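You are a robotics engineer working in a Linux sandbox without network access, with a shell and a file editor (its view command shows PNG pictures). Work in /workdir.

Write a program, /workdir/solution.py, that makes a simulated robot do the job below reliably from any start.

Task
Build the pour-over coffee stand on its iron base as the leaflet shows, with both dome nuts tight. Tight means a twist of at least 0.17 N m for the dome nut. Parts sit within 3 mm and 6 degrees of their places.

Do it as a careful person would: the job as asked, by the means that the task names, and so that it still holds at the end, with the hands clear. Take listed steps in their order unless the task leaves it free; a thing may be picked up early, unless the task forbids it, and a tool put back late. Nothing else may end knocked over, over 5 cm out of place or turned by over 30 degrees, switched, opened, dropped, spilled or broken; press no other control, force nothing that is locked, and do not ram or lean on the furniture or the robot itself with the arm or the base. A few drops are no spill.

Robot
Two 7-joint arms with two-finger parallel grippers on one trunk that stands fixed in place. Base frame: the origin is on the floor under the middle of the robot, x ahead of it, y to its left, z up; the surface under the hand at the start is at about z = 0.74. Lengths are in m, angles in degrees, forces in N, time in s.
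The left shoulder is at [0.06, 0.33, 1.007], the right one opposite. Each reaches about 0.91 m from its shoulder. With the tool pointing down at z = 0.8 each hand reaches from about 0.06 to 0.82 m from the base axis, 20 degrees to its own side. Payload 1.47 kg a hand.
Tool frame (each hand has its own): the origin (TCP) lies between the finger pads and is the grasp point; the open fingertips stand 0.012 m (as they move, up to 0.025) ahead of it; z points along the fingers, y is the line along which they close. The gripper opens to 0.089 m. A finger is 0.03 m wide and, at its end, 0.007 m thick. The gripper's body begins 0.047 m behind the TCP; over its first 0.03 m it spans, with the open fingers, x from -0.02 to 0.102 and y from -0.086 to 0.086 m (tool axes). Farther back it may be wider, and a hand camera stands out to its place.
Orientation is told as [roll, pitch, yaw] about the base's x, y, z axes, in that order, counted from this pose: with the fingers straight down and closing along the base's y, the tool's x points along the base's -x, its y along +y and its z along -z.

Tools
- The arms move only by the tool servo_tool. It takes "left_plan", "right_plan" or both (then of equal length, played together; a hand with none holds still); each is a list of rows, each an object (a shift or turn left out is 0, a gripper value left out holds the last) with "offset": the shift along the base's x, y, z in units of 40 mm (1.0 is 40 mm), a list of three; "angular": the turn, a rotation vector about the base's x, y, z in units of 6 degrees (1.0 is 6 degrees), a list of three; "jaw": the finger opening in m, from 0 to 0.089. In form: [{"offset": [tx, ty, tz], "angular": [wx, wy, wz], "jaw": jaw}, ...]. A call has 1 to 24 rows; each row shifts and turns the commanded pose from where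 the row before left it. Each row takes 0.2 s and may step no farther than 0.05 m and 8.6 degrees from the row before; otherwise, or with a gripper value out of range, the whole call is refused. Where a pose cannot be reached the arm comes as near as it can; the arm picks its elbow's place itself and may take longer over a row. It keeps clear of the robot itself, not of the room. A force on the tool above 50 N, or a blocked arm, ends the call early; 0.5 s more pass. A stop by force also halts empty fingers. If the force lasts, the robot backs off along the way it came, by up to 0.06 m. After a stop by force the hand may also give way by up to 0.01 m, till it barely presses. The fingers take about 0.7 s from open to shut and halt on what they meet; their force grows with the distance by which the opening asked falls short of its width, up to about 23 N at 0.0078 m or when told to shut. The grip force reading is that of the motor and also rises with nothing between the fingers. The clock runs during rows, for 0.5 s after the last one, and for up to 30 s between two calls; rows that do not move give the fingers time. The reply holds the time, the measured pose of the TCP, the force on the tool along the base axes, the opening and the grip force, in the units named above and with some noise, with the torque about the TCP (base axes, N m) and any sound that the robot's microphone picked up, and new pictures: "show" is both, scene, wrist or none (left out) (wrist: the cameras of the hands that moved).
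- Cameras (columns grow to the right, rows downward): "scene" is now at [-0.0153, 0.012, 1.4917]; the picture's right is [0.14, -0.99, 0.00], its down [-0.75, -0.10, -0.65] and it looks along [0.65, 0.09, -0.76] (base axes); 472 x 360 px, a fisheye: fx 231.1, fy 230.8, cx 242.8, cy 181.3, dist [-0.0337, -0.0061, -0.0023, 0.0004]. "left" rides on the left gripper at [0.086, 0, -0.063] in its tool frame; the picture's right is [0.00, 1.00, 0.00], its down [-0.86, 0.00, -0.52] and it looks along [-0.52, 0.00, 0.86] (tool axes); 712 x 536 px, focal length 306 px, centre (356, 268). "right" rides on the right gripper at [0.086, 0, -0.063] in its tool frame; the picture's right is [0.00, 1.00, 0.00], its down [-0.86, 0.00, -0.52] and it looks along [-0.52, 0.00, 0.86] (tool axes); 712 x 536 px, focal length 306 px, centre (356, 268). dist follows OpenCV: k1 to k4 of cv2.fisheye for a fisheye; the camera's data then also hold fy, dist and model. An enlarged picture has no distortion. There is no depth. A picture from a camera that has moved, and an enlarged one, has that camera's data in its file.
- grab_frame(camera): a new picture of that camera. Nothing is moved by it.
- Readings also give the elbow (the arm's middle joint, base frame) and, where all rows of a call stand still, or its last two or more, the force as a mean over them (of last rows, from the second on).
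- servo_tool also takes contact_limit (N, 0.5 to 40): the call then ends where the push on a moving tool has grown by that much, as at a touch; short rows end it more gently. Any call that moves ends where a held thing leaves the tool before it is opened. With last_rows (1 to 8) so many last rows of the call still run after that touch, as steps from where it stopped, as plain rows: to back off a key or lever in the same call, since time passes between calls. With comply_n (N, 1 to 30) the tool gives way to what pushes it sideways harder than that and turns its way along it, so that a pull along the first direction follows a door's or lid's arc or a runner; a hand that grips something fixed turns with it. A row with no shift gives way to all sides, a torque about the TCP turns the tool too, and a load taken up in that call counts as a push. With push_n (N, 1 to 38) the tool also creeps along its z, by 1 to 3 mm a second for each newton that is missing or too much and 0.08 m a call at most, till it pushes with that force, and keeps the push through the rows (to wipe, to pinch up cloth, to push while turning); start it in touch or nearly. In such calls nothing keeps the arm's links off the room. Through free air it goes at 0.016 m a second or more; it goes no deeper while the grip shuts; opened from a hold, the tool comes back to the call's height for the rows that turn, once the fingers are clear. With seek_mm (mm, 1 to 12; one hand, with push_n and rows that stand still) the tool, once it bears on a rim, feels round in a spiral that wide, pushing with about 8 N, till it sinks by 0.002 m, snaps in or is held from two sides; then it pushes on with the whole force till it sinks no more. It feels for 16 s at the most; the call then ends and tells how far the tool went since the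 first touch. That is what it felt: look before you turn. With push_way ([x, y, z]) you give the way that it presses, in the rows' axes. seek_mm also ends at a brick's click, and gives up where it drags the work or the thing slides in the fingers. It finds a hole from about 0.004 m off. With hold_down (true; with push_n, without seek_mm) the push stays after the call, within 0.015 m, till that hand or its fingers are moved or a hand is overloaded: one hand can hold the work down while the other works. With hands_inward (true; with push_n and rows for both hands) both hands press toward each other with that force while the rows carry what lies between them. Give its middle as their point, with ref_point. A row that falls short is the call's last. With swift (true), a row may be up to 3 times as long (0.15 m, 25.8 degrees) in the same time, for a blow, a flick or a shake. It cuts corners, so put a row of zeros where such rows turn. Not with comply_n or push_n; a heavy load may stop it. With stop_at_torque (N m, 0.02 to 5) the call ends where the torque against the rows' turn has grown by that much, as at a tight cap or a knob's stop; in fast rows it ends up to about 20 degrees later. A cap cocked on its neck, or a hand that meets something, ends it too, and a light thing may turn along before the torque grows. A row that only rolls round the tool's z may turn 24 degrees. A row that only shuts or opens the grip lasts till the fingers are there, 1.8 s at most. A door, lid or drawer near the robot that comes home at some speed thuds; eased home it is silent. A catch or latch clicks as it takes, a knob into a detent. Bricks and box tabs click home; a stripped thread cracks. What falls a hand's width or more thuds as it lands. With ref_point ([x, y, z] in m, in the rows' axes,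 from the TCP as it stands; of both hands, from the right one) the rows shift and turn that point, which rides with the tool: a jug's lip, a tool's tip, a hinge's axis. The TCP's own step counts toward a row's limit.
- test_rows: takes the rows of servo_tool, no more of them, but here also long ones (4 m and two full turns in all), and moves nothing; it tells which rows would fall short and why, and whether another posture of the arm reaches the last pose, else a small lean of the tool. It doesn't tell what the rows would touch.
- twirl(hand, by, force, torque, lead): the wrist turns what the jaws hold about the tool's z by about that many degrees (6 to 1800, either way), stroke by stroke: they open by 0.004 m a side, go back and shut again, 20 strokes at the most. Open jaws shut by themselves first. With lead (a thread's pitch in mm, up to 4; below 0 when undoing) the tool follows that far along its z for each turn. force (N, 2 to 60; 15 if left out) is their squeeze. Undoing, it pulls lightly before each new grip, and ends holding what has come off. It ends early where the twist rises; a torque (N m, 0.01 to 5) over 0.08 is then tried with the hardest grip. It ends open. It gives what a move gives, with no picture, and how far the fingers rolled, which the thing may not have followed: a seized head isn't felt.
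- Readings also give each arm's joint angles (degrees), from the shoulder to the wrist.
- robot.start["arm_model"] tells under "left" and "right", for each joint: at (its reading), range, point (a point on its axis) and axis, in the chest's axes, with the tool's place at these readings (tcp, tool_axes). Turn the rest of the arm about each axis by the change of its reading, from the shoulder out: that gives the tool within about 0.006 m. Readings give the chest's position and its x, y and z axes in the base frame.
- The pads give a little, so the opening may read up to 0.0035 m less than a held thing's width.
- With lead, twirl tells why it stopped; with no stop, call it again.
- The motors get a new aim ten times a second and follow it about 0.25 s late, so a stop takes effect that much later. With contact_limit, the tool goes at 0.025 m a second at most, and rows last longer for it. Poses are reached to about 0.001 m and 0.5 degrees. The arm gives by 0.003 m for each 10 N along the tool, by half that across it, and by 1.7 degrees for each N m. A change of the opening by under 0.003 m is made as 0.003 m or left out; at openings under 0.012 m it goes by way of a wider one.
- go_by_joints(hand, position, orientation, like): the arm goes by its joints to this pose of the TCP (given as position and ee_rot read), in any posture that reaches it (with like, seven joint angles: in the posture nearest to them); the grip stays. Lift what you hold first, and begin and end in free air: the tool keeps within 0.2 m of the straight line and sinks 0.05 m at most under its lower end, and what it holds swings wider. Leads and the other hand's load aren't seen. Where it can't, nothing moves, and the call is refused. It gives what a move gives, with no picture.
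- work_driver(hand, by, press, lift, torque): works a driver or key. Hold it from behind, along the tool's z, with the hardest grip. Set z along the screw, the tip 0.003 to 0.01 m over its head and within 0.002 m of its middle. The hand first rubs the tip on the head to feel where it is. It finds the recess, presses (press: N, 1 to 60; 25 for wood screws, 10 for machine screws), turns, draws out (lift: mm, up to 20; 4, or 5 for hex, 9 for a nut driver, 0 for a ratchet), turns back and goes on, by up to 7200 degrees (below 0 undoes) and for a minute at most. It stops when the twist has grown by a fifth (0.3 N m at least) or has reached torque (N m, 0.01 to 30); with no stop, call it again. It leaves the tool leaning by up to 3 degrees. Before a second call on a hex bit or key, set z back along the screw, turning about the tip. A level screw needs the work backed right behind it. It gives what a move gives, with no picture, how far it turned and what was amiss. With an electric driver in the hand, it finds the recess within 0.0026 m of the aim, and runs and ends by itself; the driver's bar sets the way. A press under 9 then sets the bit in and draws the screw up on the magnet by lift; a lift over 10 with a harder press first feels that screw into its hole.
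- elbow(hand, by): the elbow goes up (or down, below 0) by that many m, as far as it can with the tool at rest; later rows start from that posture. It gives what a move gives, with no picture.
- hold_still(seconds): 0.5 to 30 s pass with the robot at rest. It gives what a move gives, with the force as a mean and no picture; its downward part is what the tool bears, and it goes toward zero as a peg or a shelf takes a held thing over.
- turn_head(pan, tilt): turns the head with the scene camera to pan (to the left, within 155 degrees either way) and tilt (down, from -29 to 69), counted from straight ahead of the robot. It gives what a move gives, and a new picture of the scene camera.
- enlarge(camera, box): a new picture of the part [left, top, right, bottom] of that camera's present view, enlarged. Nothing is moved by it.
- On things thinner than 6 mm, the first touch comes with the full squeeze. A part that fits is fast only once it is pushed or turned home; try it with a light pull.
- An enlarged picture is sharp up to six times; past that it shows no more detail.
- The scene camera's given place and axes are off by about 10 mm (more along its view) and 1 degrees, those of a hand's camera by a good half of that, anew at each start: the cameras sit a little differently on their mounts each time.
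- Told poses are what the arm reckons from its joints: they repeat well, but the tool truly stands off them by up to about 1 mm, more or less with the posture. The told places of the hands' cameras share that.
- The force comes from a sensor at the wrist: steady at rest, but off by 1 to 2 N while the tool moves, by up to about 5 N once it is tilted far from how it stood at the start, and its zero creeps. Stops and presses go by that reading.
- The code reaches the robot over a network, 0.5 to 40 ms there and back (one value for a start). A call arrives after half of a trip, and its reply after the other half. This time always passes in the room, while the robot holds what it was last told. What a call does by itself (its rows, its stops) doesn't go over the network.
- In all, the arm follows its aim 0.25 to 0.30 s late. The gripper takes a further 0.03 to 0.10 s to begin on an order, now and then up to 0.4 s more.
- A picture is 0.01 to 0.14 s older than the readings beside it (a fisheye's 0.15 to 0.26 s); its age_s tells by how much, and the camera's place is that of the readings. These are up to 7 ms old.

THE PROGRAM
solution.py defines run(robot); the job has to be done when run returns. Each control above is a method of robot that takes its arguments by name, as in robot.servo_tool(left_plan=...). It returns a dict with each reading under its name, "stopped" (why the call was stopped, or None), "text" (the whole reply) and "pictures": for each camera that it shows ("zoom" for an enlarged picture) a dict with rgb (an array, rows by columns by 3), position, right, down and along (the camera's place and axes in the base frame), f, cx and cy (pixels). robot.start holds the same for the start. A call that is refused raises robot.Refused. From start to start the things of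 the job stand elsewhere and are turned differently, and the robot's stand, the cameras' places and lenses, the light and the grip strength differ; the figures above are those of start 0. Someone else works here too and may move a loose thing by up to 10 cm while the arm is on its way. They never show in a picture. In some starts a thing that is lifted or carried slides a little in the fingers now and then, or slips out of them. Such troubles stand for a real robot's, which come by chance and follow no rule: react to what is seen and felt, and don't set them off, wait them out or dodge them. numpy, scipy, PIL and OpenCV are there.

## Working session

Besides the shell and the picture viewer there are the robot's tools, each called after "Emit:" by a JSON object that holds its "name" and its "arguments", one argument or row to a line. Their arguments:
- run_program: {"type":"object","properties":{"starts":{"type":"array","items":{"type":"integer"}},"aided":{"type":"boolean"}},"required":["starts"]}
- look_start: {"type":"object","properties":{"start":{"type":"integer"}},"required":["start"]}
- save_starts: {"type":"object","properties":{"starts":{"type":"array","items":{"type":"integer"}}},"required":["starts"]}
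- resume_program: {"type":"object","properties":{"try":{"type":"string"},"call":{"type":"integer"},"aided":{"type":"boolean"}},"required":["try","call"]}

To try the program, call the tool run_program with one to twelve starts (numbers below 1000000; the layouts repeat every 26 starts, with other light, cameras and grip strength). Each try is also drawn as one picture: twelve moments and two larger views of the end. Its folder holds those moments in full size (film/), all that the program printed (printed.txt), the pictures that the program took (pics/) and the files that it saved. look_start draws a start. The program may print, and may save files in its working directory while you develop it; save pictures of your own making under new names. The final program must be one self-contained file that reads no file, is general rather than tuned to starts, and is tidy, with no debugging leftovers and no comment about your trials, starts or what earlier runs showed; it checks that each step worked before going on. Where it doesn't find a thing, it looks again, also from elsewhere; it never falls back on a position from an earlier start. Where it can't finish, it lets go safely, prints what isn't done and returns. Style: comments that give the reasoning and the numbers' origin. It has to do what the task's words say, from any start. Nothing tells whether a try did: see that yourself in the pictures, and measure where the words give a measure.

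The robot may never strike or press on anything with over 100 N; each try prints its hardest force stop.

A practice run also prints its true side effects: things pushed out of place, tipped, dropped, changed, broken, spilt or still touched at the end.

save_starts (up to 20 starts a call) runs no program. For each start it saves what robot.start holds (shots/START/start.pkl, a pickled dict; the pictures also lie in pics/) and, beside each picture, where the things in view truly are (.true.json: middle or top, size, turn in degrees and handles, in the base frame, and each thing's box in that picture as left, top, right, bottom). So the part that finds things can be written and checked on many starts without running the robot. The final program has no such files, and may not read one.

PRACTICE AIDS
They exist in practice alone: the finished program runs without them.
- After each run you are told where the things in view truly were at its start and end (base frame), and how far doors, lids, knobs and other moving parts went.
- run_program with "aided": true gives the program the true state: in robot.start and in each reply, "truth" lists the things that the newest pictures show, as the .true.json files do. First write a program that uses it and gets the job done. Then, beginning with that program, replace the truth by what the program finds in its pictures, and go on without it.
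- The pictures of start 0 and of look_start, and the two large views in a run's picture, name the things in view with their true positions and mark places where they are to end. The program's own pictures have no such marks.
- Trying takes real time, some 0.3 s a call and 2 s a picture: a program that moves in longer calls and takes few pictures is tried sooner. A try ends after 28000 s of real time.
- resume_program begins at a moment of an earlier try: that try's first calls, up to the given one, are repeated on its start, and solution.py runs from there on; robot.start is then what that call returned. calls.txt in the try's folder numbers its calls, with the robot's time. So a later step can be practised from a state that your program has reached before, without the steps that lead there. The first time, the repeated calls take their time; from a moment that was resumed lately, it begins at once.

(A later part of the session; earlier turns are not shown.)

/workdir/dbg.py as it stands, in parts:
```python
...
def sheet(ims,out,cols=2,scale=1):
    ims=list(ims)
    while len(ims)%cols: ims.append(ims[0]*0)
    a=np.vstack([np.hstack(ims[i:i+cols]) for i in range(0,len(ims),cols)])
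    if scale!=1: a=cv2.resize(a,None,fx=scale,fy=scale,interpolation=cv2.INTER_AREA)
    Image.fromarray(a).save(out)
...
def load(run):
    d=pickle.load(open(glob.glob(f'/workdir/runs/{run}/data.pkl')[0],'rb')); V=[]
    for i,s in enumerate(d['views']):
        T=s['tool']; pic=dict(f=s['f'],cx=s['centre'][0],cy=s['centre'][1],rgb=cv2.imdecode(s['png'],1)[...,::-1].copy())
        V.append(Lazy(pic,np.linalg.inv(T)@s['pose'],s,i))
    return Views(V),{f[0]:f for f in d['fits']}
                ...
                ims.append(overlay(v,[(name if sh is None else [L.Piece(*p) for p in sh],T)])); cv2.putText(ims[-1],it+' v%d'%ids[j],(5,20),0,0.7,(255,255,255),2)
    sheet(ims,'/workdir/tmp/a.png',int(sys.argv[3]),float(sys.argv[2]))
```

Emit:
{"name": "run_program", "arguments": {
  "starts": [1,4,5,6,8,11],
  "aided": true
}}

```text
start 1: the program ran to its end; ended at 340 s after 295 calls; force stops 0; side effects: po dripper was dropped, not set down; po bridge was dropped, not set down; po nut1 was dropped, not set down; picture: runs/018_start1/film.png
truly, at the start (base frame, m): iron stand base middle [0.655, 0.019, 0.759], turned -92.0 degrees; walnut post middle [0.763, 0.113, 0.814], turned -83.0 degrees; walnut post middle [0.771, 0.053, 0.814], turned -83.0 degrees; glass beaker middle [0.381, 0.058, 0.786], turned 95.0 degrees; brass bridge middle [0.5, 0.012, 0.758], turned -94.0 degrees; teal dripper middle [0.518, -0.166, 0.773], turned 23.0 degrees; mesh filter middle [0.699, -0.179, 0.772], turned -160.0 degrees; dome nut middle [0.613, 0.211, 0.75], turned 82.0 degrees; dome nut middle [0.494, 0.133, 0.75], turned -4.0 degrees; crank grip middle [0.565, -0.288, 0.758], turned -90.0 degrees; bridge rest middle [0.5, 0.012, 0.747],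 turned -94.0 degrees; crank nut middle [0.645, -0.278, 0.749], turned -90.0 degrees; mill crank middle [0.565, -0.391, 0.751], turned -90.0 degrees; crank spacer middle [0.645, -0.335, 0.744], turned -90.0 degrees; grind setting ring middle [0.645, -0.4, 0.75], turned -90.0 degrees; spoked bearing ring middle [0.725, -0.298, 0.75], turned -90.0 degrees
truly, at the end (base frame, m): iron stand base middle [0.655, 0.019, 0.759], turned -92.0 degrees; walnut post middle [0.773, 0.117, 0.78], turned -103.0 degrees; walnut post middle [0.715, -0.031, 0.76], turned -2.0 degrees; glass beaker middle [0.382, 0.06, 0.77], turned 68.0 degrees; brass bridge middle [0.59, 0.022, 0.754], turned -91.0 degrees; teal dripper middle [0.581, -0.103, 0.777], turned 102.0 degrees; mesh filter middle [0.695, -0.165, 0.772], turned -161.0 degrees; dome nut middle [0.615, 0.21, 0.75], turned 86.0 degrees; dome nut middle [0.567, 0.077, 0.75], turned 55.0 degrees; crank grip middle [0.565, -0.288, 0.758], turned -90.0 degrees; bridge rest middle [0.5, 0.012, 0.747], turned -94.0 degrees; brown carton back bottom flap middle [0.436, 0.67, 0.751], turned to 0.0 degrees (shut 90.0, open 0.0); brown carton right bottom flap middle [0.44, 0.64, 0.744], turned to -0.0 degrees (shut 90.0, open 0.0); crank nut middle [0.645, -0.278, 0.749], turned -90.0 degrees; crank spacer middle [0.645, -0.335, 0.744], turned -90.0 degrees; brown carton back wall middle [0.525, 0.67, 0.751], turned to 178.0 degrees (shut 90.0, open 0.0)
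truly, parts that move: brown carton back bottom flap turns from 90 (shut) to 0 (open) degrees: 0 at the start, 0 to 0 on the way, 0 at the end; brown carton right bottom flap turns from 90 (shut) to 0 (open) degrees: -0 at the start, -0 to -0 on the way, -0 at the end; brown carton back wall turns from 90 (shut) to 0 (open) degrees: 178 at the start, 178 to 178 on the way, 178 at the end; brown carton right wall turns from 90 (shut) to 0 (open) degrees: 2 at the start, 2 to 2 on the way, 2 at the end; brown carton front bottom flap turns from 90 (shut) to 0 (open) degrees: 0 at the start, 0 to 0 on the way, 0 at the end; brown carton left bottom flap turns from 90 (shut) to 0 (open) degrees: 0 at the start, 0 to 0 on the way, 0 at the end

start 4: the program ran to its end; ended at 323 s after 268 calls; force stops 0; side effects: none; picture: runs/018_start4/film.png
truly, at the start (base frame, m): iron stand base middle [0.651, 0.101, 0.759], turned -90.0 degrees; walnut post middle [0.76, 0.152, 0.814], turned -82.0 degrees; walnut post middle [0.769, 0.092, 0.814], turned -82.0 degrees; glass beaker middle [0.724, 0.27, 0.786], turned -31.0 degrees; brass bridge middle [0.527, 0.071, 0.758], turned -97.0 degrees; teal dripper middle [0.487, -0.107, 0.773], turned -38.0 degrees; mesh filter middle [0.727, -0.075, 0.772], turned 67.0 degrees; dome nut middle [0.572, 0.278, 0.75], turned -107.0 degrees; dome nut middle [0.531, 0.197, 0.75], turned 9.0 degrees; crank grip middle [0.565, -0.238, 0.758], turned -90.0 degrees; bridge rest middle [0.527, 0.071, 0.747], turned -97.0 degrees; crank nut middle [0.645, -0.228, 0.749], turned -90.0 degrees; mill crank middle [0.565, -0.341, 0.751], turned -90.0 degrees; crank spacer middle [0.645, -0.285, 0.744], turned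 -90.0 degrees; grind setting ring middle [0.645, -0.35, 0.75], turned -90.0 degrees; spoked bearing ring middle [0.725, -0.248, 0.75], turned -90.0 degrees
truly, at the end (base frame, m): iron stand base middle [0.651, 0.101, 0.759], turned -90.0 degrees; walnut post middle [0.766, 0.155, 0.815], turned -82.0 degrees; walnut post middle [0.787, 0.109, 0.78], turned -128.0 degrees; glass beaker middle [0.711, 0.122, 0.782], turned 48.0 degrees; brass bridge middle [0.58, 0.063, 0.753], turned -90.0 degrees; teal dripper middle [0.328, 0.091, 0.777], turned -88.0 degrees; mesh filter middle [0.662, -0.056, 0.771], turned 71.0 degrees; post holder middle [0.767, 0.121, 0.756], turned -82.0 degrees; leaflet middle [0.924, 0.085, 0.873], turned -90.0 degrees; bridge rest middle [0.527, 0.071, 0.747], turned -97.0 degrees; ring burr middle [0.56, -0.578, 0.75], turned -90.0 degrees; grounds drawer middle [0.597, -0.675, 0.762], turned -90.0 degrees; red tape gun middle [0.569, 0.504, 0.769], turned 10.0 degrees; spoked bearing ring middle [0.725, -0.248, 0.75], turned -90.0 degrees
truly, parts that move: brown carton back bottom flap turns from 90 (shut) to 0 (open) degrees: 0 at the start, 0 to 0 on the way, 0 at the end; brown carton back wall turns from 90 (shut) to 0 (open) degrees: 178 at the start, 178 to 178 on the way, 178 at the end; brown carton front bottom flap turns from 90 (shut) to 0 (open) degrees: 0 at the start, 0 to 0 on the way, 0 at the end; brown carton left bottom flap turns from 90 (shut) to 0 (open) degrees: 0 at the start, 0 to 0 on the way, 0 at the end; brown carton back top flap turns from 90 (shut) to 0 (open) degrees: 0 at the start, 0 to 0 on the way, 0 at the end

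start 5: the program ran to its end; ended at 339 s after 292 calls; force stops 0; side effects: none; picture: runs/018_start5/film.png
truly, at the start (base frame, m): iron stand base middle [0.664, -0.065, 0.759], turned -87.0 degrees; walnut post middle [0.766, 0.08, 0.814], turned -92.0 degrees; walnut post middle [0.764, 0.02, 0.814], turned -92.0 degrees; glass beaker middle [0.597, 0.092, 0.786], turned -122.0 degrees; brass bridge middle [0.546, -0.056, 0.758], turned -85.0 degrees; teal dripper middle [0.452, -0.23, 0.773], turned -58.0 degrees; mesh filter middle [0.619, -0.272, 0.772], turned 93.0 degrees; dome nut middle [0.411, 0.019, 0.75], turned 74.0 degrees; dome nut middle [0.503, 0.128, 0.75], turned -67.0 degrees; bridge rest middle [0.546, -0.056, 0.747], turned -85.0 degrees; crank grip middle [0.565, -0.388, 0.758], turned -90.0 degrees; crank nut middle [0.645, -0.378, 0.749], turned -90.0 degrees; crank spacer middle [0.645, -0.435, 0.744], turned -90.0 degrees; mill crank middle [0.565, -0.491, 0.751], turned -90.0 degrees; spoked bearing ring middle [0.725, -0.398, 0.75], turned -90.0 degrees
truly, at the end (base frame, m): iron stand base middle [0.664, -0.065, 0.759], turned -87.0 degrees; walnut post middle [0.644, 0.034, 0.762], turned 147.0 degrees; walnut post middle [0.684, -0.011, 0.762], turned -171.0 degrees; glass beaker middle [0.613, 0.069, 0.786], turned -97.0 degrees; brass bridge middle [0.531, -0.049, 0.758], turned -97.0 degrees; teal dripper middle [0.482, -0.153, 0.773], turned -95.0 degrees; mesh filter middle [0.594, -0.131, 0.775], turned 88.0 degrees; dome nut middle [0.488, -0.029, 0.75], turned 127.0 degrees; dome nut middle [0.501, 0.126, 0.75], turned -73.0 degrees; bridge rest middle [0.545, -0.056, 0.747],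 turned -86.0 degrees; red tape gun middle [0.569, 0.354, 0.769], turned 10.0 degrees; post holder middle [0.765, 0.05, 0.756], turned -92.0 degrees; ring burr middle [0.56, -0.728, 0.75], turned -90.0 degrees; mill crank middle [0.565, -0.491, 0.751], turned -90.0 degrees; crank grip middle [0.565, -0.388, 0.758], turned -90.0 degrees
truly, parts that move: brown carton right top flap turns from 90 (shut) to 0 (open) degrees: -0 at the start, -0 to -0 on the way, -0 at the end; brown carton back top flap turns from 90 (shut) to 0 (open) degrees: 0 at the start, 0 to 0 on the way, 0 at the end; brown carton right wall turns from 90 (shut) to 0 (open) degrees: 2 at the start, 2 to 2 on the way, 2 at the end; brown carton back bottom flap turns from 90 (shut) to 0 (open) degrees: 0 at the start, 0 to 0 on the way, 0 at the end; brown carton right bottom flap turns from 90 (shut) to 0 (open) degrees: -0 at the start, -0 to -0 on the way, -0 at the end; brown carton front bottom flap turns from 90 (shut) to 0 (open) degrees: 0 at the start, 0 to 0 on the way, 0 at the end; brown carton left bottom flap turns from 90 (shut) to 0 (open) degrees: 0 at the start, 0 to 0 on the way, 0 at the end; brown carton back wall turns from 90 (shut) to 0 (open) degrees: 178 at the start, 178 to 178 on the way, 178 at the end

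start 6: the program ran to its end; ended at 347 s after 296 calls; force stops 0; side effects: po nut0 was dropped, not set down; po nut1 was dropped, not set down; po bridge was dropped, not set down; po dripper was dropped, not set down; picture: runs/018_start6/film.png
truly, at the start (base frame, m): iron stand base middle [0.665, -0.004, 0.759], turned -84.0 degrees; walnut post middle [0.773, 0.049, 0.814], turned -83.0 degrees; walnut post middle [0.78, -0.011, 0.814], turned -83.0 degrees; glass beaker middle [0.351, 0.043, 0.786], turned 45.0 degrees; brass bridge middle [0.521, -0.012, 0.758], turned -92.0 degrees; teal dripper middle [0.58, -0.193, 0.773], turned 4.0 degrees; mesh filter middle [0.714, -0.225, 0.772], turned -97.0 degrees; dome nut middle [0.714, 0.141, 0.75], turned 79.0 degrees; dome nut middle [0.549, 0.162, 0.75], turned 114.0 degrees; bridge rest middle [0.521, -0.012, 0.747], turned -92.0 degrees; red tape gun middle [0.569, 0.404, 0.769], turned 10.0 degrees; crank grip middle [0.565, -0.338, 0.758], turned -90.0 degrees; crank nut middle [0.645, -0.328, 0.749], turned -90.0 degrees; mill crank middle [0.565, -0.441, 0.751], turned -90.0 degrees; crank spacer middle [0.645, -0.385, 0.744], turned -90.0 degrees
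truly, at the end (base frame, m): iron stand base middle [0.665, -0.004, 0.759], turned -84.0 degrees; walnut post middle [0.744, -0.043, 0.748], turned -162.0 degrees; walnut post middle [0.793, 0.004, 0.78], turned -38.0 degrees; glass beaker middle [0.377, 0.1, 0.77], turned 22.0 degrees; brass bridge middle [0.583, -0.01, 0.751], turned -81.0 degrees; teal dripper middle [0.517, -0.146, 0.777], turned 127.0 degrees; mesh filter middle [0.704, -0.225, 0.771], turned -119.0 degrees; dome nut middle [0.778, 0.153, 0.75], turned 54.0 degrees; dome nut middle [0.555, 0.125, 0.75], turned 146.0 degrees; bridge rest middle [0.521, -0.012, 0.747], turned -92.0 degrees; brown carton back bottom flap middle [0.436, 0.62, 0.751], turned to 0.0 degrees (shut 90.0, open 0.0); brown carton right bottom flap middle [0.44, 0.59, 0.744], turned to -0.0 degrees (shut 90.0, open 0.0); crank grip middle [0.565, -0.338, 0.758], turned -90.0 degrees; crank nut middle [0.645, -0.328, 0.749], turned -90.0 degrees; brown carton front bottom flap middle [0.436, 0.76, 0.742], turned to 0.0 degrees (shut 90.0, open 0.0); brown carton back wall middle [0.525, 0.62, 0.751], turned to 178.0 degrees (shut 90.0, open 0.0)
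truly, parts that move: brown carton back bottom flap turns from 90 (shut) to 0 (open) degrees: 0 at the start, 0 to 0 on the way, 0 at the end; brown carton right bottom flap turns from 90 (shut) to 0 (open) degrees: -0 at the start, -0 to -0 on the way, -0 at the end; brown carton front bottom flap turns from 90 (shut) to 0 (open) degrees: 0 at the start, 0 to 0 on the way, 0 at the end; brown carton back wall turns from 90 (shut) to 0 (open) degrees: 178 at the start, 178 to 178 on the way, 178 at the end; brown carton left bottom flap turns from 90 (shut) to 0 (open) degrees: 0 at the start, 0 to 0 on the way, 0 at the end; brown carton right wall turns from 90 (shut) to 0 (open) degrees: 2 at the start, 2 to 2 on the way, 2 at the end

start 8: the program ran to its end; ended at 347 s after 296 calls; force stops 0; side effects: po nut0 was dropped, not set down; po bridge was dropped, not set down; po dripper was dropped, not set down; picture: runs/018_start8/film.png
truly, at the start (base frame, m): iron stand base middle [0.646, 0.031, 0.759], turned -89.0 degrees; walnut post middle [0.769, 0.12, 0.814], turned -91.0 degrees; walnut post middle [0.767, 0.06, 0.814], turned -91.0 degrees; glass beaker middle [0.653, 0.244, 0.786], turned -30.0 degrees; brass bridge middle [0.513, 0.083, 0.758], turned -79.0 degrees; teal dripper middle [0.407, -0.095, 0.773], turned -88.0 degrees; mesh filter middle [0.693, -0.171, 0.772], turned -62.0 degrees; dome nut middle [0.552, 0.233, 0.75], turned 45.0 degrees; dome nut middle [0.385, 0.193, 0.75], turned -63.0 degrees; crank grip middle [0.565, -0.288, 0.758], turned -90.0 degrees; bridge rest middle [0.513, 0.083, 0.747], turned -79.0 degrees; crank nut middle [0.645, -0.278, 0.749], turned -90.0 degrees; mill crank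 middle [0.565, -0.391, 0.751], turned -90.0 degrees; red tape gun middle [0.569, 0.454, 0.769], turned 10.0 degrees; crank spacer middle [0.645, -0.335, 0.744], turned -90.0 degrees; grind setting ring middle [0.645, -0.4, 0.75], turned -90.0 degrees
truly, at the end (base frame, m): iron stand base middle [0.646, 0.031, 0.759], turned -89.0 degrees; walnut post middle [0.672, 0.15, 0.748], turned -81.0 degrees; walnut post middle [0.677, 0.081, 0.766], turned 2.0 degrees; glass beaker middle [0.675, 0.325, 0.77], turned -15.0 degrees; brass bridge middle [0.62, 0.041, 0.764], turned -89.0 degrees; teal dripper middle [0.449, -0.092, 0.777], turned -44.0 degrees; mesh filter middle [0.726, -0.058, 0.771], turned -163.0 degrees; dome nut middle [0.602, 0.16, 0.75], turned 83.0 degrees; dome nut middle [0.399, 0.182, 0.75], turned -25.0 degrees; bridge rest middle [0.513, 0.083, 0.747], turned -79.0 degrees; post holder middle [0.769, 0.09, 0.756], turned -91.0 degrees; ring burr middle [0.56, -0.628, 0.75], turned -90.0 degrees; red tape gun middle [0.569, 0.454, 0.769], turned 10.0 degrees; grounds drawer middle [0.597, -0.725, 0.762], turned -90.0 degrees
truly, parts that move: brown carton back bottom flap turns from 90 (shut) to 0 (open) degrees: 0 at the start, 0 to 0 on the way, 0 at the end; brown carton right bottom flap turns from 90 (shut) to 0 (open) degrees: -0 at the start, -0 to -0 on the way, -0 at the end; brown carton back wall turns from 90 (shut) to 0 (open) degrees: 178 at the start, 178 to 178 on the way, 178 at the end; brown carton right wall turns from 90 (shut) to 0 (open) degrees: 2 at the start, 2 to 2 on the way, 2 at the end; brown carton front bottom flap turns from 90 (shut) to 0 (open) degrees: 0 at the start, 0 to 0 on the way, 0 at the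 end; brown carton left bottom flap turns from 90 (shut) to 0 (open) degrees: 0 at the start, 0 to 0 on the way, 0 at the end; brown carton back top flap turns from 90 (shut) to 0 (open) degrees: 0 at the start, 0 to 0 on the way, 0 at the end

start 11: the program ran to its end; ended at 316 s after 272 calls; force stops 0; side effects: po bridge was dropped, not set down; po nut1 was dropped, not set down; po dripper was dropped, not set down; picture: runs/018_start11/film.png
truly, at the start (base frame, m): iron stand base middle [0.657, -0.051, 0.759], turned 86.0 degrees; walnut post middle [0.773, -0.002, 0.814], turned -95.0 degrees; walnut post middle [0.768, -0.062, 0.814], turned -95.0 degrees; glass beaker middle [0.705, 0.121, 0.786], turned 126.0 degrees; brass bridge middle [0.536, -0.107, 0.758], turned -82.0 degrees; teal dripper middle [0.526, -0.285, 0.773], turned -166.0 degrees; mesh filter middle [0.722, -0.226, 0.772], turned -104.0 degrees; dome nut middle [0.443, -0.024, 0.75], turned 47.0 degrees; dome nut middle [0.472, 0.128, 0.75], turned -30.0 degrees; bridge rest middle [0.536, -0.107, 0.747], turned -82.0 degrees; red tape gun middle [0.569, 0.354, 0.769], turned 10.0 degrees; crank grip middle [0.565, -0.388, 0.758], turned -90.0 degrees; crank nut middle [0.645, -0.378, 0.749], turned -90.0 degrees; crank spacer middle [0.645, -0.435, 0.744], turned -90.0 degrees; post holder middle [0.771, -0.032, 0.756], turned -95.0 degrees; mill crank middle [0.565, -0.491, 0.751], turned -90.0 degrees
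truly, at the end (base frame, m): iron stand base middle [0.657, -0.051, 0.759], turned 86.0 degrees; walnut post middle [0.733, 0.006, 0.806], turned -63.0 degrees; walnut post middle [0.817, -0.072, 0.803], turned -100.0 degrees; glass beaker middle [0.643, 0.158, 0.77], turned -152.0 degrees; brass bridge middle [0.584, -0.057, 0.752], turned -92.0 degrees; teal dripper middle [0.55, -0.302, 0.777], turned -155.0 degrees; mesh filter middle [0.743, -0.137, 0.771], turned -106.0 degrees; dome nut middle [0.464, 0.028, 0.75], turned 46.0 degrees; dome nut middle [0.505, 0.087, 0.75], turned 6.0 degrees; red tape gun middle [0.569, 0.354, 0.769], turned 10.0 degrees; bridge rest middle [0.477, -0.089, 0.747], turned -38.0 degrees; ring burr middle [0.56, -0.728, 0.75], turned -90.0 degrees; post holder middle [0.77, -0.032, 0.756], turned -95.0 degrees; mill crank middle [0.565, -0.491, 0.751], turned -90.0 degrees; crank grip middle [0.565, -0.388, 0.758], turned -90.0 degrees
truly, parts that move: brown carton right top flap turns from 90 (shut) to 0 (open) degrees: -0 at the start, -0 to -0 on the way, -0 at the end; brown carton right wall turns from 90 (shut) to 0 (open) degrees: 2 at the start, 2 to 2 on the way, 2 at the end; brown carton back top flap turns from 90 (shut) to 0 (open) degrees: 0 at the start, 0 to 0 on the way, 0 at the end; brown carton back bottom flap turns from 90 (shut) to 0 (open) degrees: 0 at the start, 0 to 0 on the way, 0 at the end; brown carton right bottom flap turns from 90 (shut) to 0 (open) degrees: -0 at the start, -0 to -0 on the way, -0 at the end; brown carton front bottom flap turns from 90 (shut) to 0 (open) degrees: 0 at the start, 0 to 0 on the way, 0 at the end; brown carton left bottom flap turns from 90 (shut) to 0 (open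) degrees: 0 at the start, 0 to 0 on the way, 0 at the end; brown carton back wall turns from 90 (shut) to 0 (open) degrees: 178 at the start, 178 to 178 on the way, 178 at the end
```

```bash
cd /workdir; rm -rf runs/018*/pics; for s in 1 4 5 6 8 11; do echo == $s; grep -h "^DROP\|^RES\|TROUBLE\|^real\|Error" runs/018_start$s/log.txt | sed 's/ yaw.*//' | tr '\n' ' ' | sed 's/DROP/\n/g; s/RES [a-z]* //g'; echo; done; grep -h "thud\|crack\|break\|shatter\|sound" runs/018*/log.txt | grep -o "\['.*" | sort | uniq -c
```

```text
== 1

 filter 1 (699.1 -180.2 913.0) right [17, 18, 19, 20, 21] [([0.695, -0.165, 0.772], [0.74, 0.804], -161.0)] 
 dripper 13 (629.0 -29.4 895.5) right [25, 26, 27, 28, 29] [([0.581, -0.103, 0.777], [0.722, 0.832], 102.0)] 
 nut 1 (612.3 210.4 909.2) left [33, 34, 35, 36, 37] [([0.615, 0.21, 0.75], [0.74, 0.761], 86.0), ([0.494, 0.133, 0.75], [0.74, 0.761], -4.0)] 
 nut 12 (602.5 101.6 908.5) left [41, 42, 43, 44, 45] [([0.615, 0.21, 0.75], [0.74, 0.761], 86.0), ([0.57, 0.077, 0.75], [0.74, 0.761], 51.0)] 
 bridge 11 (655.6 19.2 899.6) right [49, 50, 51, 52, 53] [([0.59, 0.022, 0.754], [0.735, 0.774], -91.0)] 
 beaker 8 (506.4 8.6 821.9) right [57, 58, 59, 60, 61] [([0.382, 0.06, 0.77], [0.728, 0.812], 68.0)] 
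 post 8 (684.6 98.9 868.2) left [65, 66, 67, 68, 69] [([0.773, 0.118, 0.78], [0.772, 0.788], -103.0), ([0.771, 0.053, 0.814], [0.748, 0.88], -83.0)] 
 post 3 (724.0 7.5 797.4) right [73, 74, 75, 76, 77] [([0.773, 0.117, 0.78], [0.772, 0.788], -103.0), ([0.715, -0.031, 0.76], [0.74, 0.78], -2.0)] real 380 cpu 16 MB 330 
== 4

 filter 1 (726.2 -73.9 913.4) right [17, 18, 19, 20, 21] [([0.662, -0.056, 0.771], [0.711, 0.831], 71.0)] 
 dripper 7 (551.3 -41.2 896.2) right [25, 26, 27, 28, 29] [([0.554, -0.051, 0.777], [0.706, 0.848], -84.0)] 
 nut 1 (530.7 197.5 909.2) left [33, 34, 35, 36, 37] [([0.572, 0.278, 0.75], [0.74, 0.761], -107.0), ([0.539, 0.208, 0.75], [0.74, 0.761], 24.0)] 
 nut 2 (572.5 278.6 909.2) left [41, 42, 43, 44, 45] [([0.583, 0.281, 0.75], [0.74, 0.761], -96.0), ([0.539, 0.208, 0.75], [0.74, 0.761], 24.0)] 
 bridge 7 (635.0 35.6 900.2) right [49, 50, 51, 52, 53] [([0.58, 0.063, 0.753], [0.74, 0.766], -90.0)] 
 beaker 13 (659.9 119.9 823.5) left [57, 58, 59, 60, 61] [([0.716, 0.126, 0.782], [0.738, 0.827], 51.0)] 
 post 10 (685.0 151.9 879.0) left [65, 66, 67, 68, 69] [([0.766, 0.155, 0.815], [0.748, 0.881], -82.0), ([0.787, 0.109, 0.78], [0.756, 0.804], -128.0)] TROUBLE post the post is not where it was real 378 cpu 17 MB 328 
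== 5

 filter 11 (658.6 -154.5 942.9) right [17, 18, 19, 20, 21] [([0.594, -0.131, 0.776], [0.711, 0.841], 102.0)] 
 dripper 7 (533.5 -181.1 896.5) right [25, 26, 27, 28, 29] [([0.483, -0.153, 0.773], [0.74, 0.807], -96.0)] 
 nut 2 (503.3 127.4 909.4) right [33, 34, 35, 36, 37] [([0.411, 0.019, 0.75], [0.74, 0.761], 74.0), ([0.501, 0.126, 0.75], [0.74, 0.761], -73.0)] 
 nut 11 (523.7 -50.5 908.7) right [41, 42, 43, 44, 45] [([0.488, -0.029, 0.75], [0.74, 0.761], 127.0), ([0.501, 0.126, 0.75], [0.74, 0.761], -73.0)] 
 bridge 2 (545.9 -55.7 901.5) left [49, 50, 51, 52, 53] [([0.531, -0.049, 0.758], [0.754, 0.762], -97.0)] 
 beaker 5 (633.9 46.1 823.7) left [57, 58, 59, 60, 61] [([0.613, 0.068, 0.786], [0.74, 0.832], -97.0)] 
 post 3 (716.1 12.3 799.0) left [65, 66, 67, 68, 69] [([0.766, 0.08, 0.814], [0.748, 0.88], -92.0), ([0.684, -0.011, 0.762], [0.754, 0.77], -157.0)] 
 post 12 (695.6 -9.7 804.3) left [73, 74, 75, 76, 77] [([0.644, 0.034, 0.762], [0.74, 0.784], 147.0), ([0.684, -0.011, 0.762], [0.754, 0.77], -171.0)] real 407 cpu 17 MB 328 
== 6

 filter 12 (713.2 -223.8 872.5) right [17, 18, 19, 20, 21] [([0.704, -0.225, 0.771], [0.702, 0.84], -119.0)] 
 dripper 10 (644.0 -84.7 896.1) right [25, 26, 27, 28, 29] [([0.512, -0.137, 0.777], [0.706, 0.848], 128.0)] 
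 nut 8 (598.8 120.5 908.0) left [33, 34, 35, 36, 37] [([0.714, 0.141, 0.75], [0.74, 0.761], 79.0), ([0.555, 0.125, 0.75], [0.74, 0.761], 146.0)] 
 nut 4 (713.9 141.6 908.5) left [41, 42, 43, 44, 45] [([0.778, 0.153, 0.75], [0.74, 0.761], 54.0), ([0.555, 0.125, 0.75], [0.74, 0.761], 146.0)] 
 bridge 8 (647.6 -4.0 899.6) right [49, 50, 51, 52, 53] [([0.583, -0.01, 0.751], [0.739, 0.763], -81.0)] 
 beaker 11 (431.7 11.9 822.6) right [57, 58, 59, 60, 61] [([0.377, 0.1, 0.77], [0.731, 0.809], 22.0)] 
 post 4 (727.9 58.8 868.5) left [65, 66, 67, 68, 69] [([0.749, -0.042, 0.748], [0.74, 0.756], -163.0), ([0.782, -0.011, 0.814], [0.748, 0.88], -82.0)] 
 post 4 (726.7 -45.3 798.3) right [73, 74, 75, 76, 77] [([0.744, -0.043, 0.748], [0.74, 0.756], -162.0), ([0.793, 0.004, 0.78], [0.772, 0.788], -38.0)] real 383 cpu 17 MB 329 
== 8

 filter 10 (682.3 -66.2 942.9) right [17, 18, 19, 20, 21] [([0.726, -0.058, 0.771], [0.704, 0.838], -163.0)] 
 dripper 8 (499.4 -58.3 895.9) left [25, 26, 27, 28, 29] [([0.449, -0.092, 0.777], [0.706, 0.848], -44.0)] 
 nut 13 (625.8 132.6 908.6) left [33, 34, 35, 36, 37] [([0.602, 0.159, 0.75], [0.74, 0.761], 83.0), ([0.385, 0.193, 0.75], [0.74, 0.761], -63.0)] 
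 nut 13 (413.0 167.3 909.1) right [41, 42, 43, 44, 45] [([0.602, 0.159, 0.75], [0.74, 0.761], 83.0), ([0.399, 0.182, 0.75], [0.74, 0.761], -25.0)] 
 bridge 11 (644.9 32.0 899.9) left [49, 50, 51, 52, 53] [([0.62, 0.041, 0.764], [0.751, 0.777], -89.0)] 
 beaker 2 (650.8 195.8 822.6) left [57, 58, 59, 60, 61] [([0.675, 0.325, 0.77], [0.735, 0.805], -15.0)] 
 post 3 (715.2 113.8 798.0) left [65, 66, 67, 68, 69] [([0.672, 0.15, 0.748], [0.74, 0.756], -81.0), ([0.767, 0.06, 0.814], [0.748, 0.88], -91.0)] 
 post 3 (715.9 76.8 798.0) left [73, 74, 75, 76, 77] [([0.672, 0.15, 0.748], [0.74, 0.756], -81.0), ([0.677, 0.081, 0.766], [0.745, 0.787], 2.0)] real 416 cpu 17 MB 325 
== 11

 filter 8 (708.6 -151.7 942.4) right [17, 18, 19, 20, 21] [([0.743, -0.137, 0.771], [0.709, 0.832], -106.0)] 
 dripper 5 (562.3 -236.8 896.4) right [25, 26, 27, 28, 29] [([0.55, -0.302, 0.777], [0.716, 0.838], -155.0)] 
 nut 7 (522.3 63.5 908.2) right [33, 34, 35, 36, 37] [([0.443, -0.024, 0.75], [0.74, 0.761], 47.0), ([0.505, 0.087, 0.75], [0.74, 0.761], 6.0)] TROUBLE nut the nut is not where it was 
 bridge 8 (624.8 -16.0 900.5) left [43, 44, 45, 46, 47] [([0.584, -0.057, 0.752], [0.739, 0.765], -92.0)] 
 beaker 7 (672.6 50.8 823.6) left [51, 52, 53, 54, 55] [([0.643, 0.158, 0.77], [0.728, 0.812], -152.0)] 
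 post 4 (753.0 -74.7 870.6) right [59, 60, 61, 62, 63] [([0.773, -0.002, 0.814], [0.748, 0.88], -95.0), ([0.817, -0.072, 0.803], [0.765, 0.84], -100.0)] 
 post 6 (696.6 10.4 798.7) left [67, 68, 69, 70, 71] [([0.733, 0.006, 0.806], [0.74, 0.872], -63.0), ([0.817, -0.072, 0.803], [0.765, 0.84], -100.0)] real 377 cpu 17 MB 328 
     20 ['heard: thud']
```

```bash
cd /workdir && python3 - <<'E'
import dbg,cv2
ims=[]
for s,i in [(1,69),(4,69),(5,77),(6,69),(8,77),(11,71)]:
    V,F=dbg.load(f'018_start{s}'); im=V[i].rgb[:430].copy(); cv2.putText(im,str(s),(5,25),0,0.9,(255,0,0),2); ims.append(im)
dbg.sheet(ims,'tmp/a.png',2)
E
```

```text
(no output)
```

View /workdir/tmp/a.png

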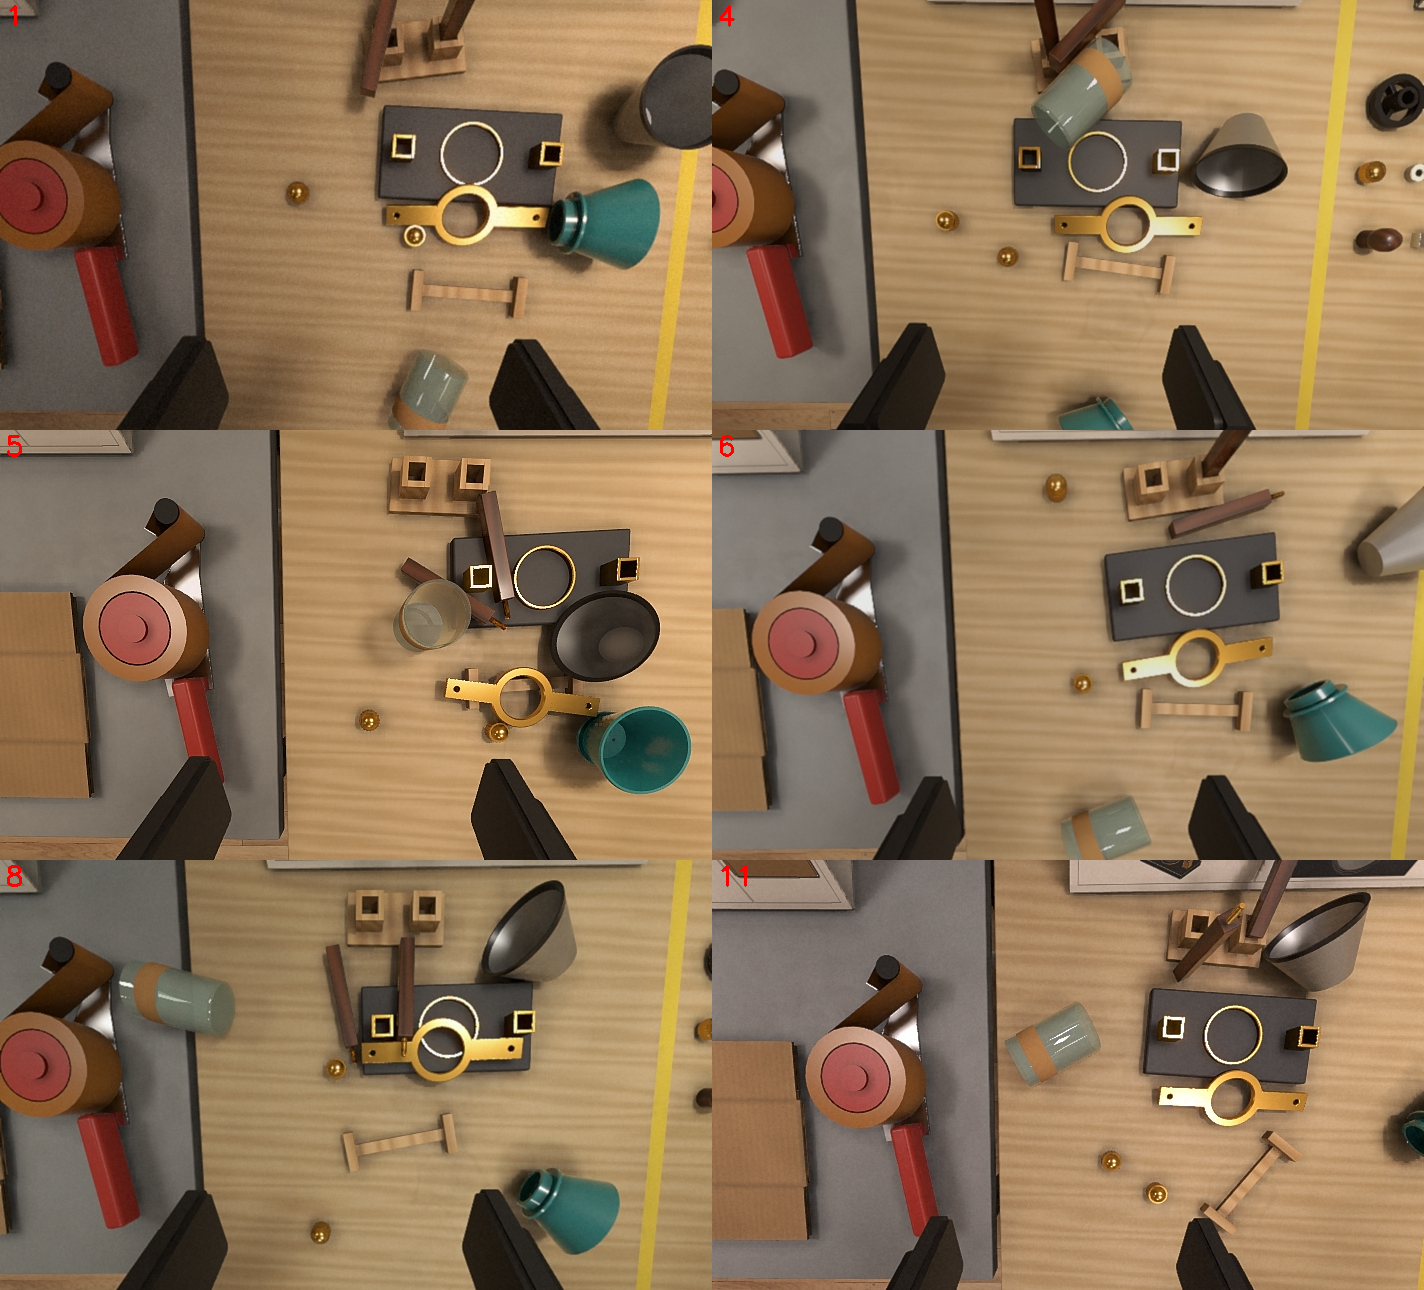

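```bash
cd /workdir && wc -l src/*.py && cat build.sh resume.sh lg.sh
```

```text
   78 src/a_head.py
  127 src/b_shapes.py
  276 src/c_vision.py
  175 src/d_arm.py
  131 src/e_find.py
  102 src/f_plan.py
  447 src/g_job.py
   77 src/z_dev.py
 1413 total
#!/bin/bash
cd /workdir
cat src/[a-y]_*.py > solution.py
if [ "$1" = dev ]; then cat src/z_dev.py >> solution.py; [ -n "$2" ] && cat "$2" >> solution.py; fi
python3 -m py_compile solution.py && wc -l solution.py
#!/bin/bash
# resume.sh RUN STEP [extra]: builds solution.py that goes on from the saved state before that step (= number of parts in the stand)
cd /workdir
python3 - "$1" "$2" <<'PY'
import pickle,sys
st=[s for s in pickle.load(open(f'runs/{sys.argv[1]}/data.pkl','rb'))['states'] if len(s['stand'])==int(sys.argv[2])][0]
open('tmp/_res.py','w').write(f'_ST={st!r}\ndef dev(robot):\n    _restore(robot,_ST).build()\n'); print('resume at call',st['call'])
PY
[ -n "$3" ] && cat "$3" >> tmp/_res.py
./build.sh dev tmp/_res.py
#!/bin/bash
# lg.sh RUN [from-pattern] : condensed log
f=$(ls -d /workdir/runs/$1 | tail -1)/log.txt
sed -n "/${2:-PLAN}/,\$p" $f | grep -v -E '^[0-9]+ t[0-9]+ . (travel|fly|take|swing|put|release|settle)<[a-z_<>]* +\[.*q \[[-0-9, ]*\] *$' | sed -E 's/ T \[[^]]*\]//; s/ +/ /g; s/(locate|measure_grip|fit_part)\/see //; s/\{.contact_limit.: [0-9.]*\}//; s/stopped in row ([0-9]+) \([a-z]+ hand\): TOUCH/touch\1/' | cut -c1-${W:-330}
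```

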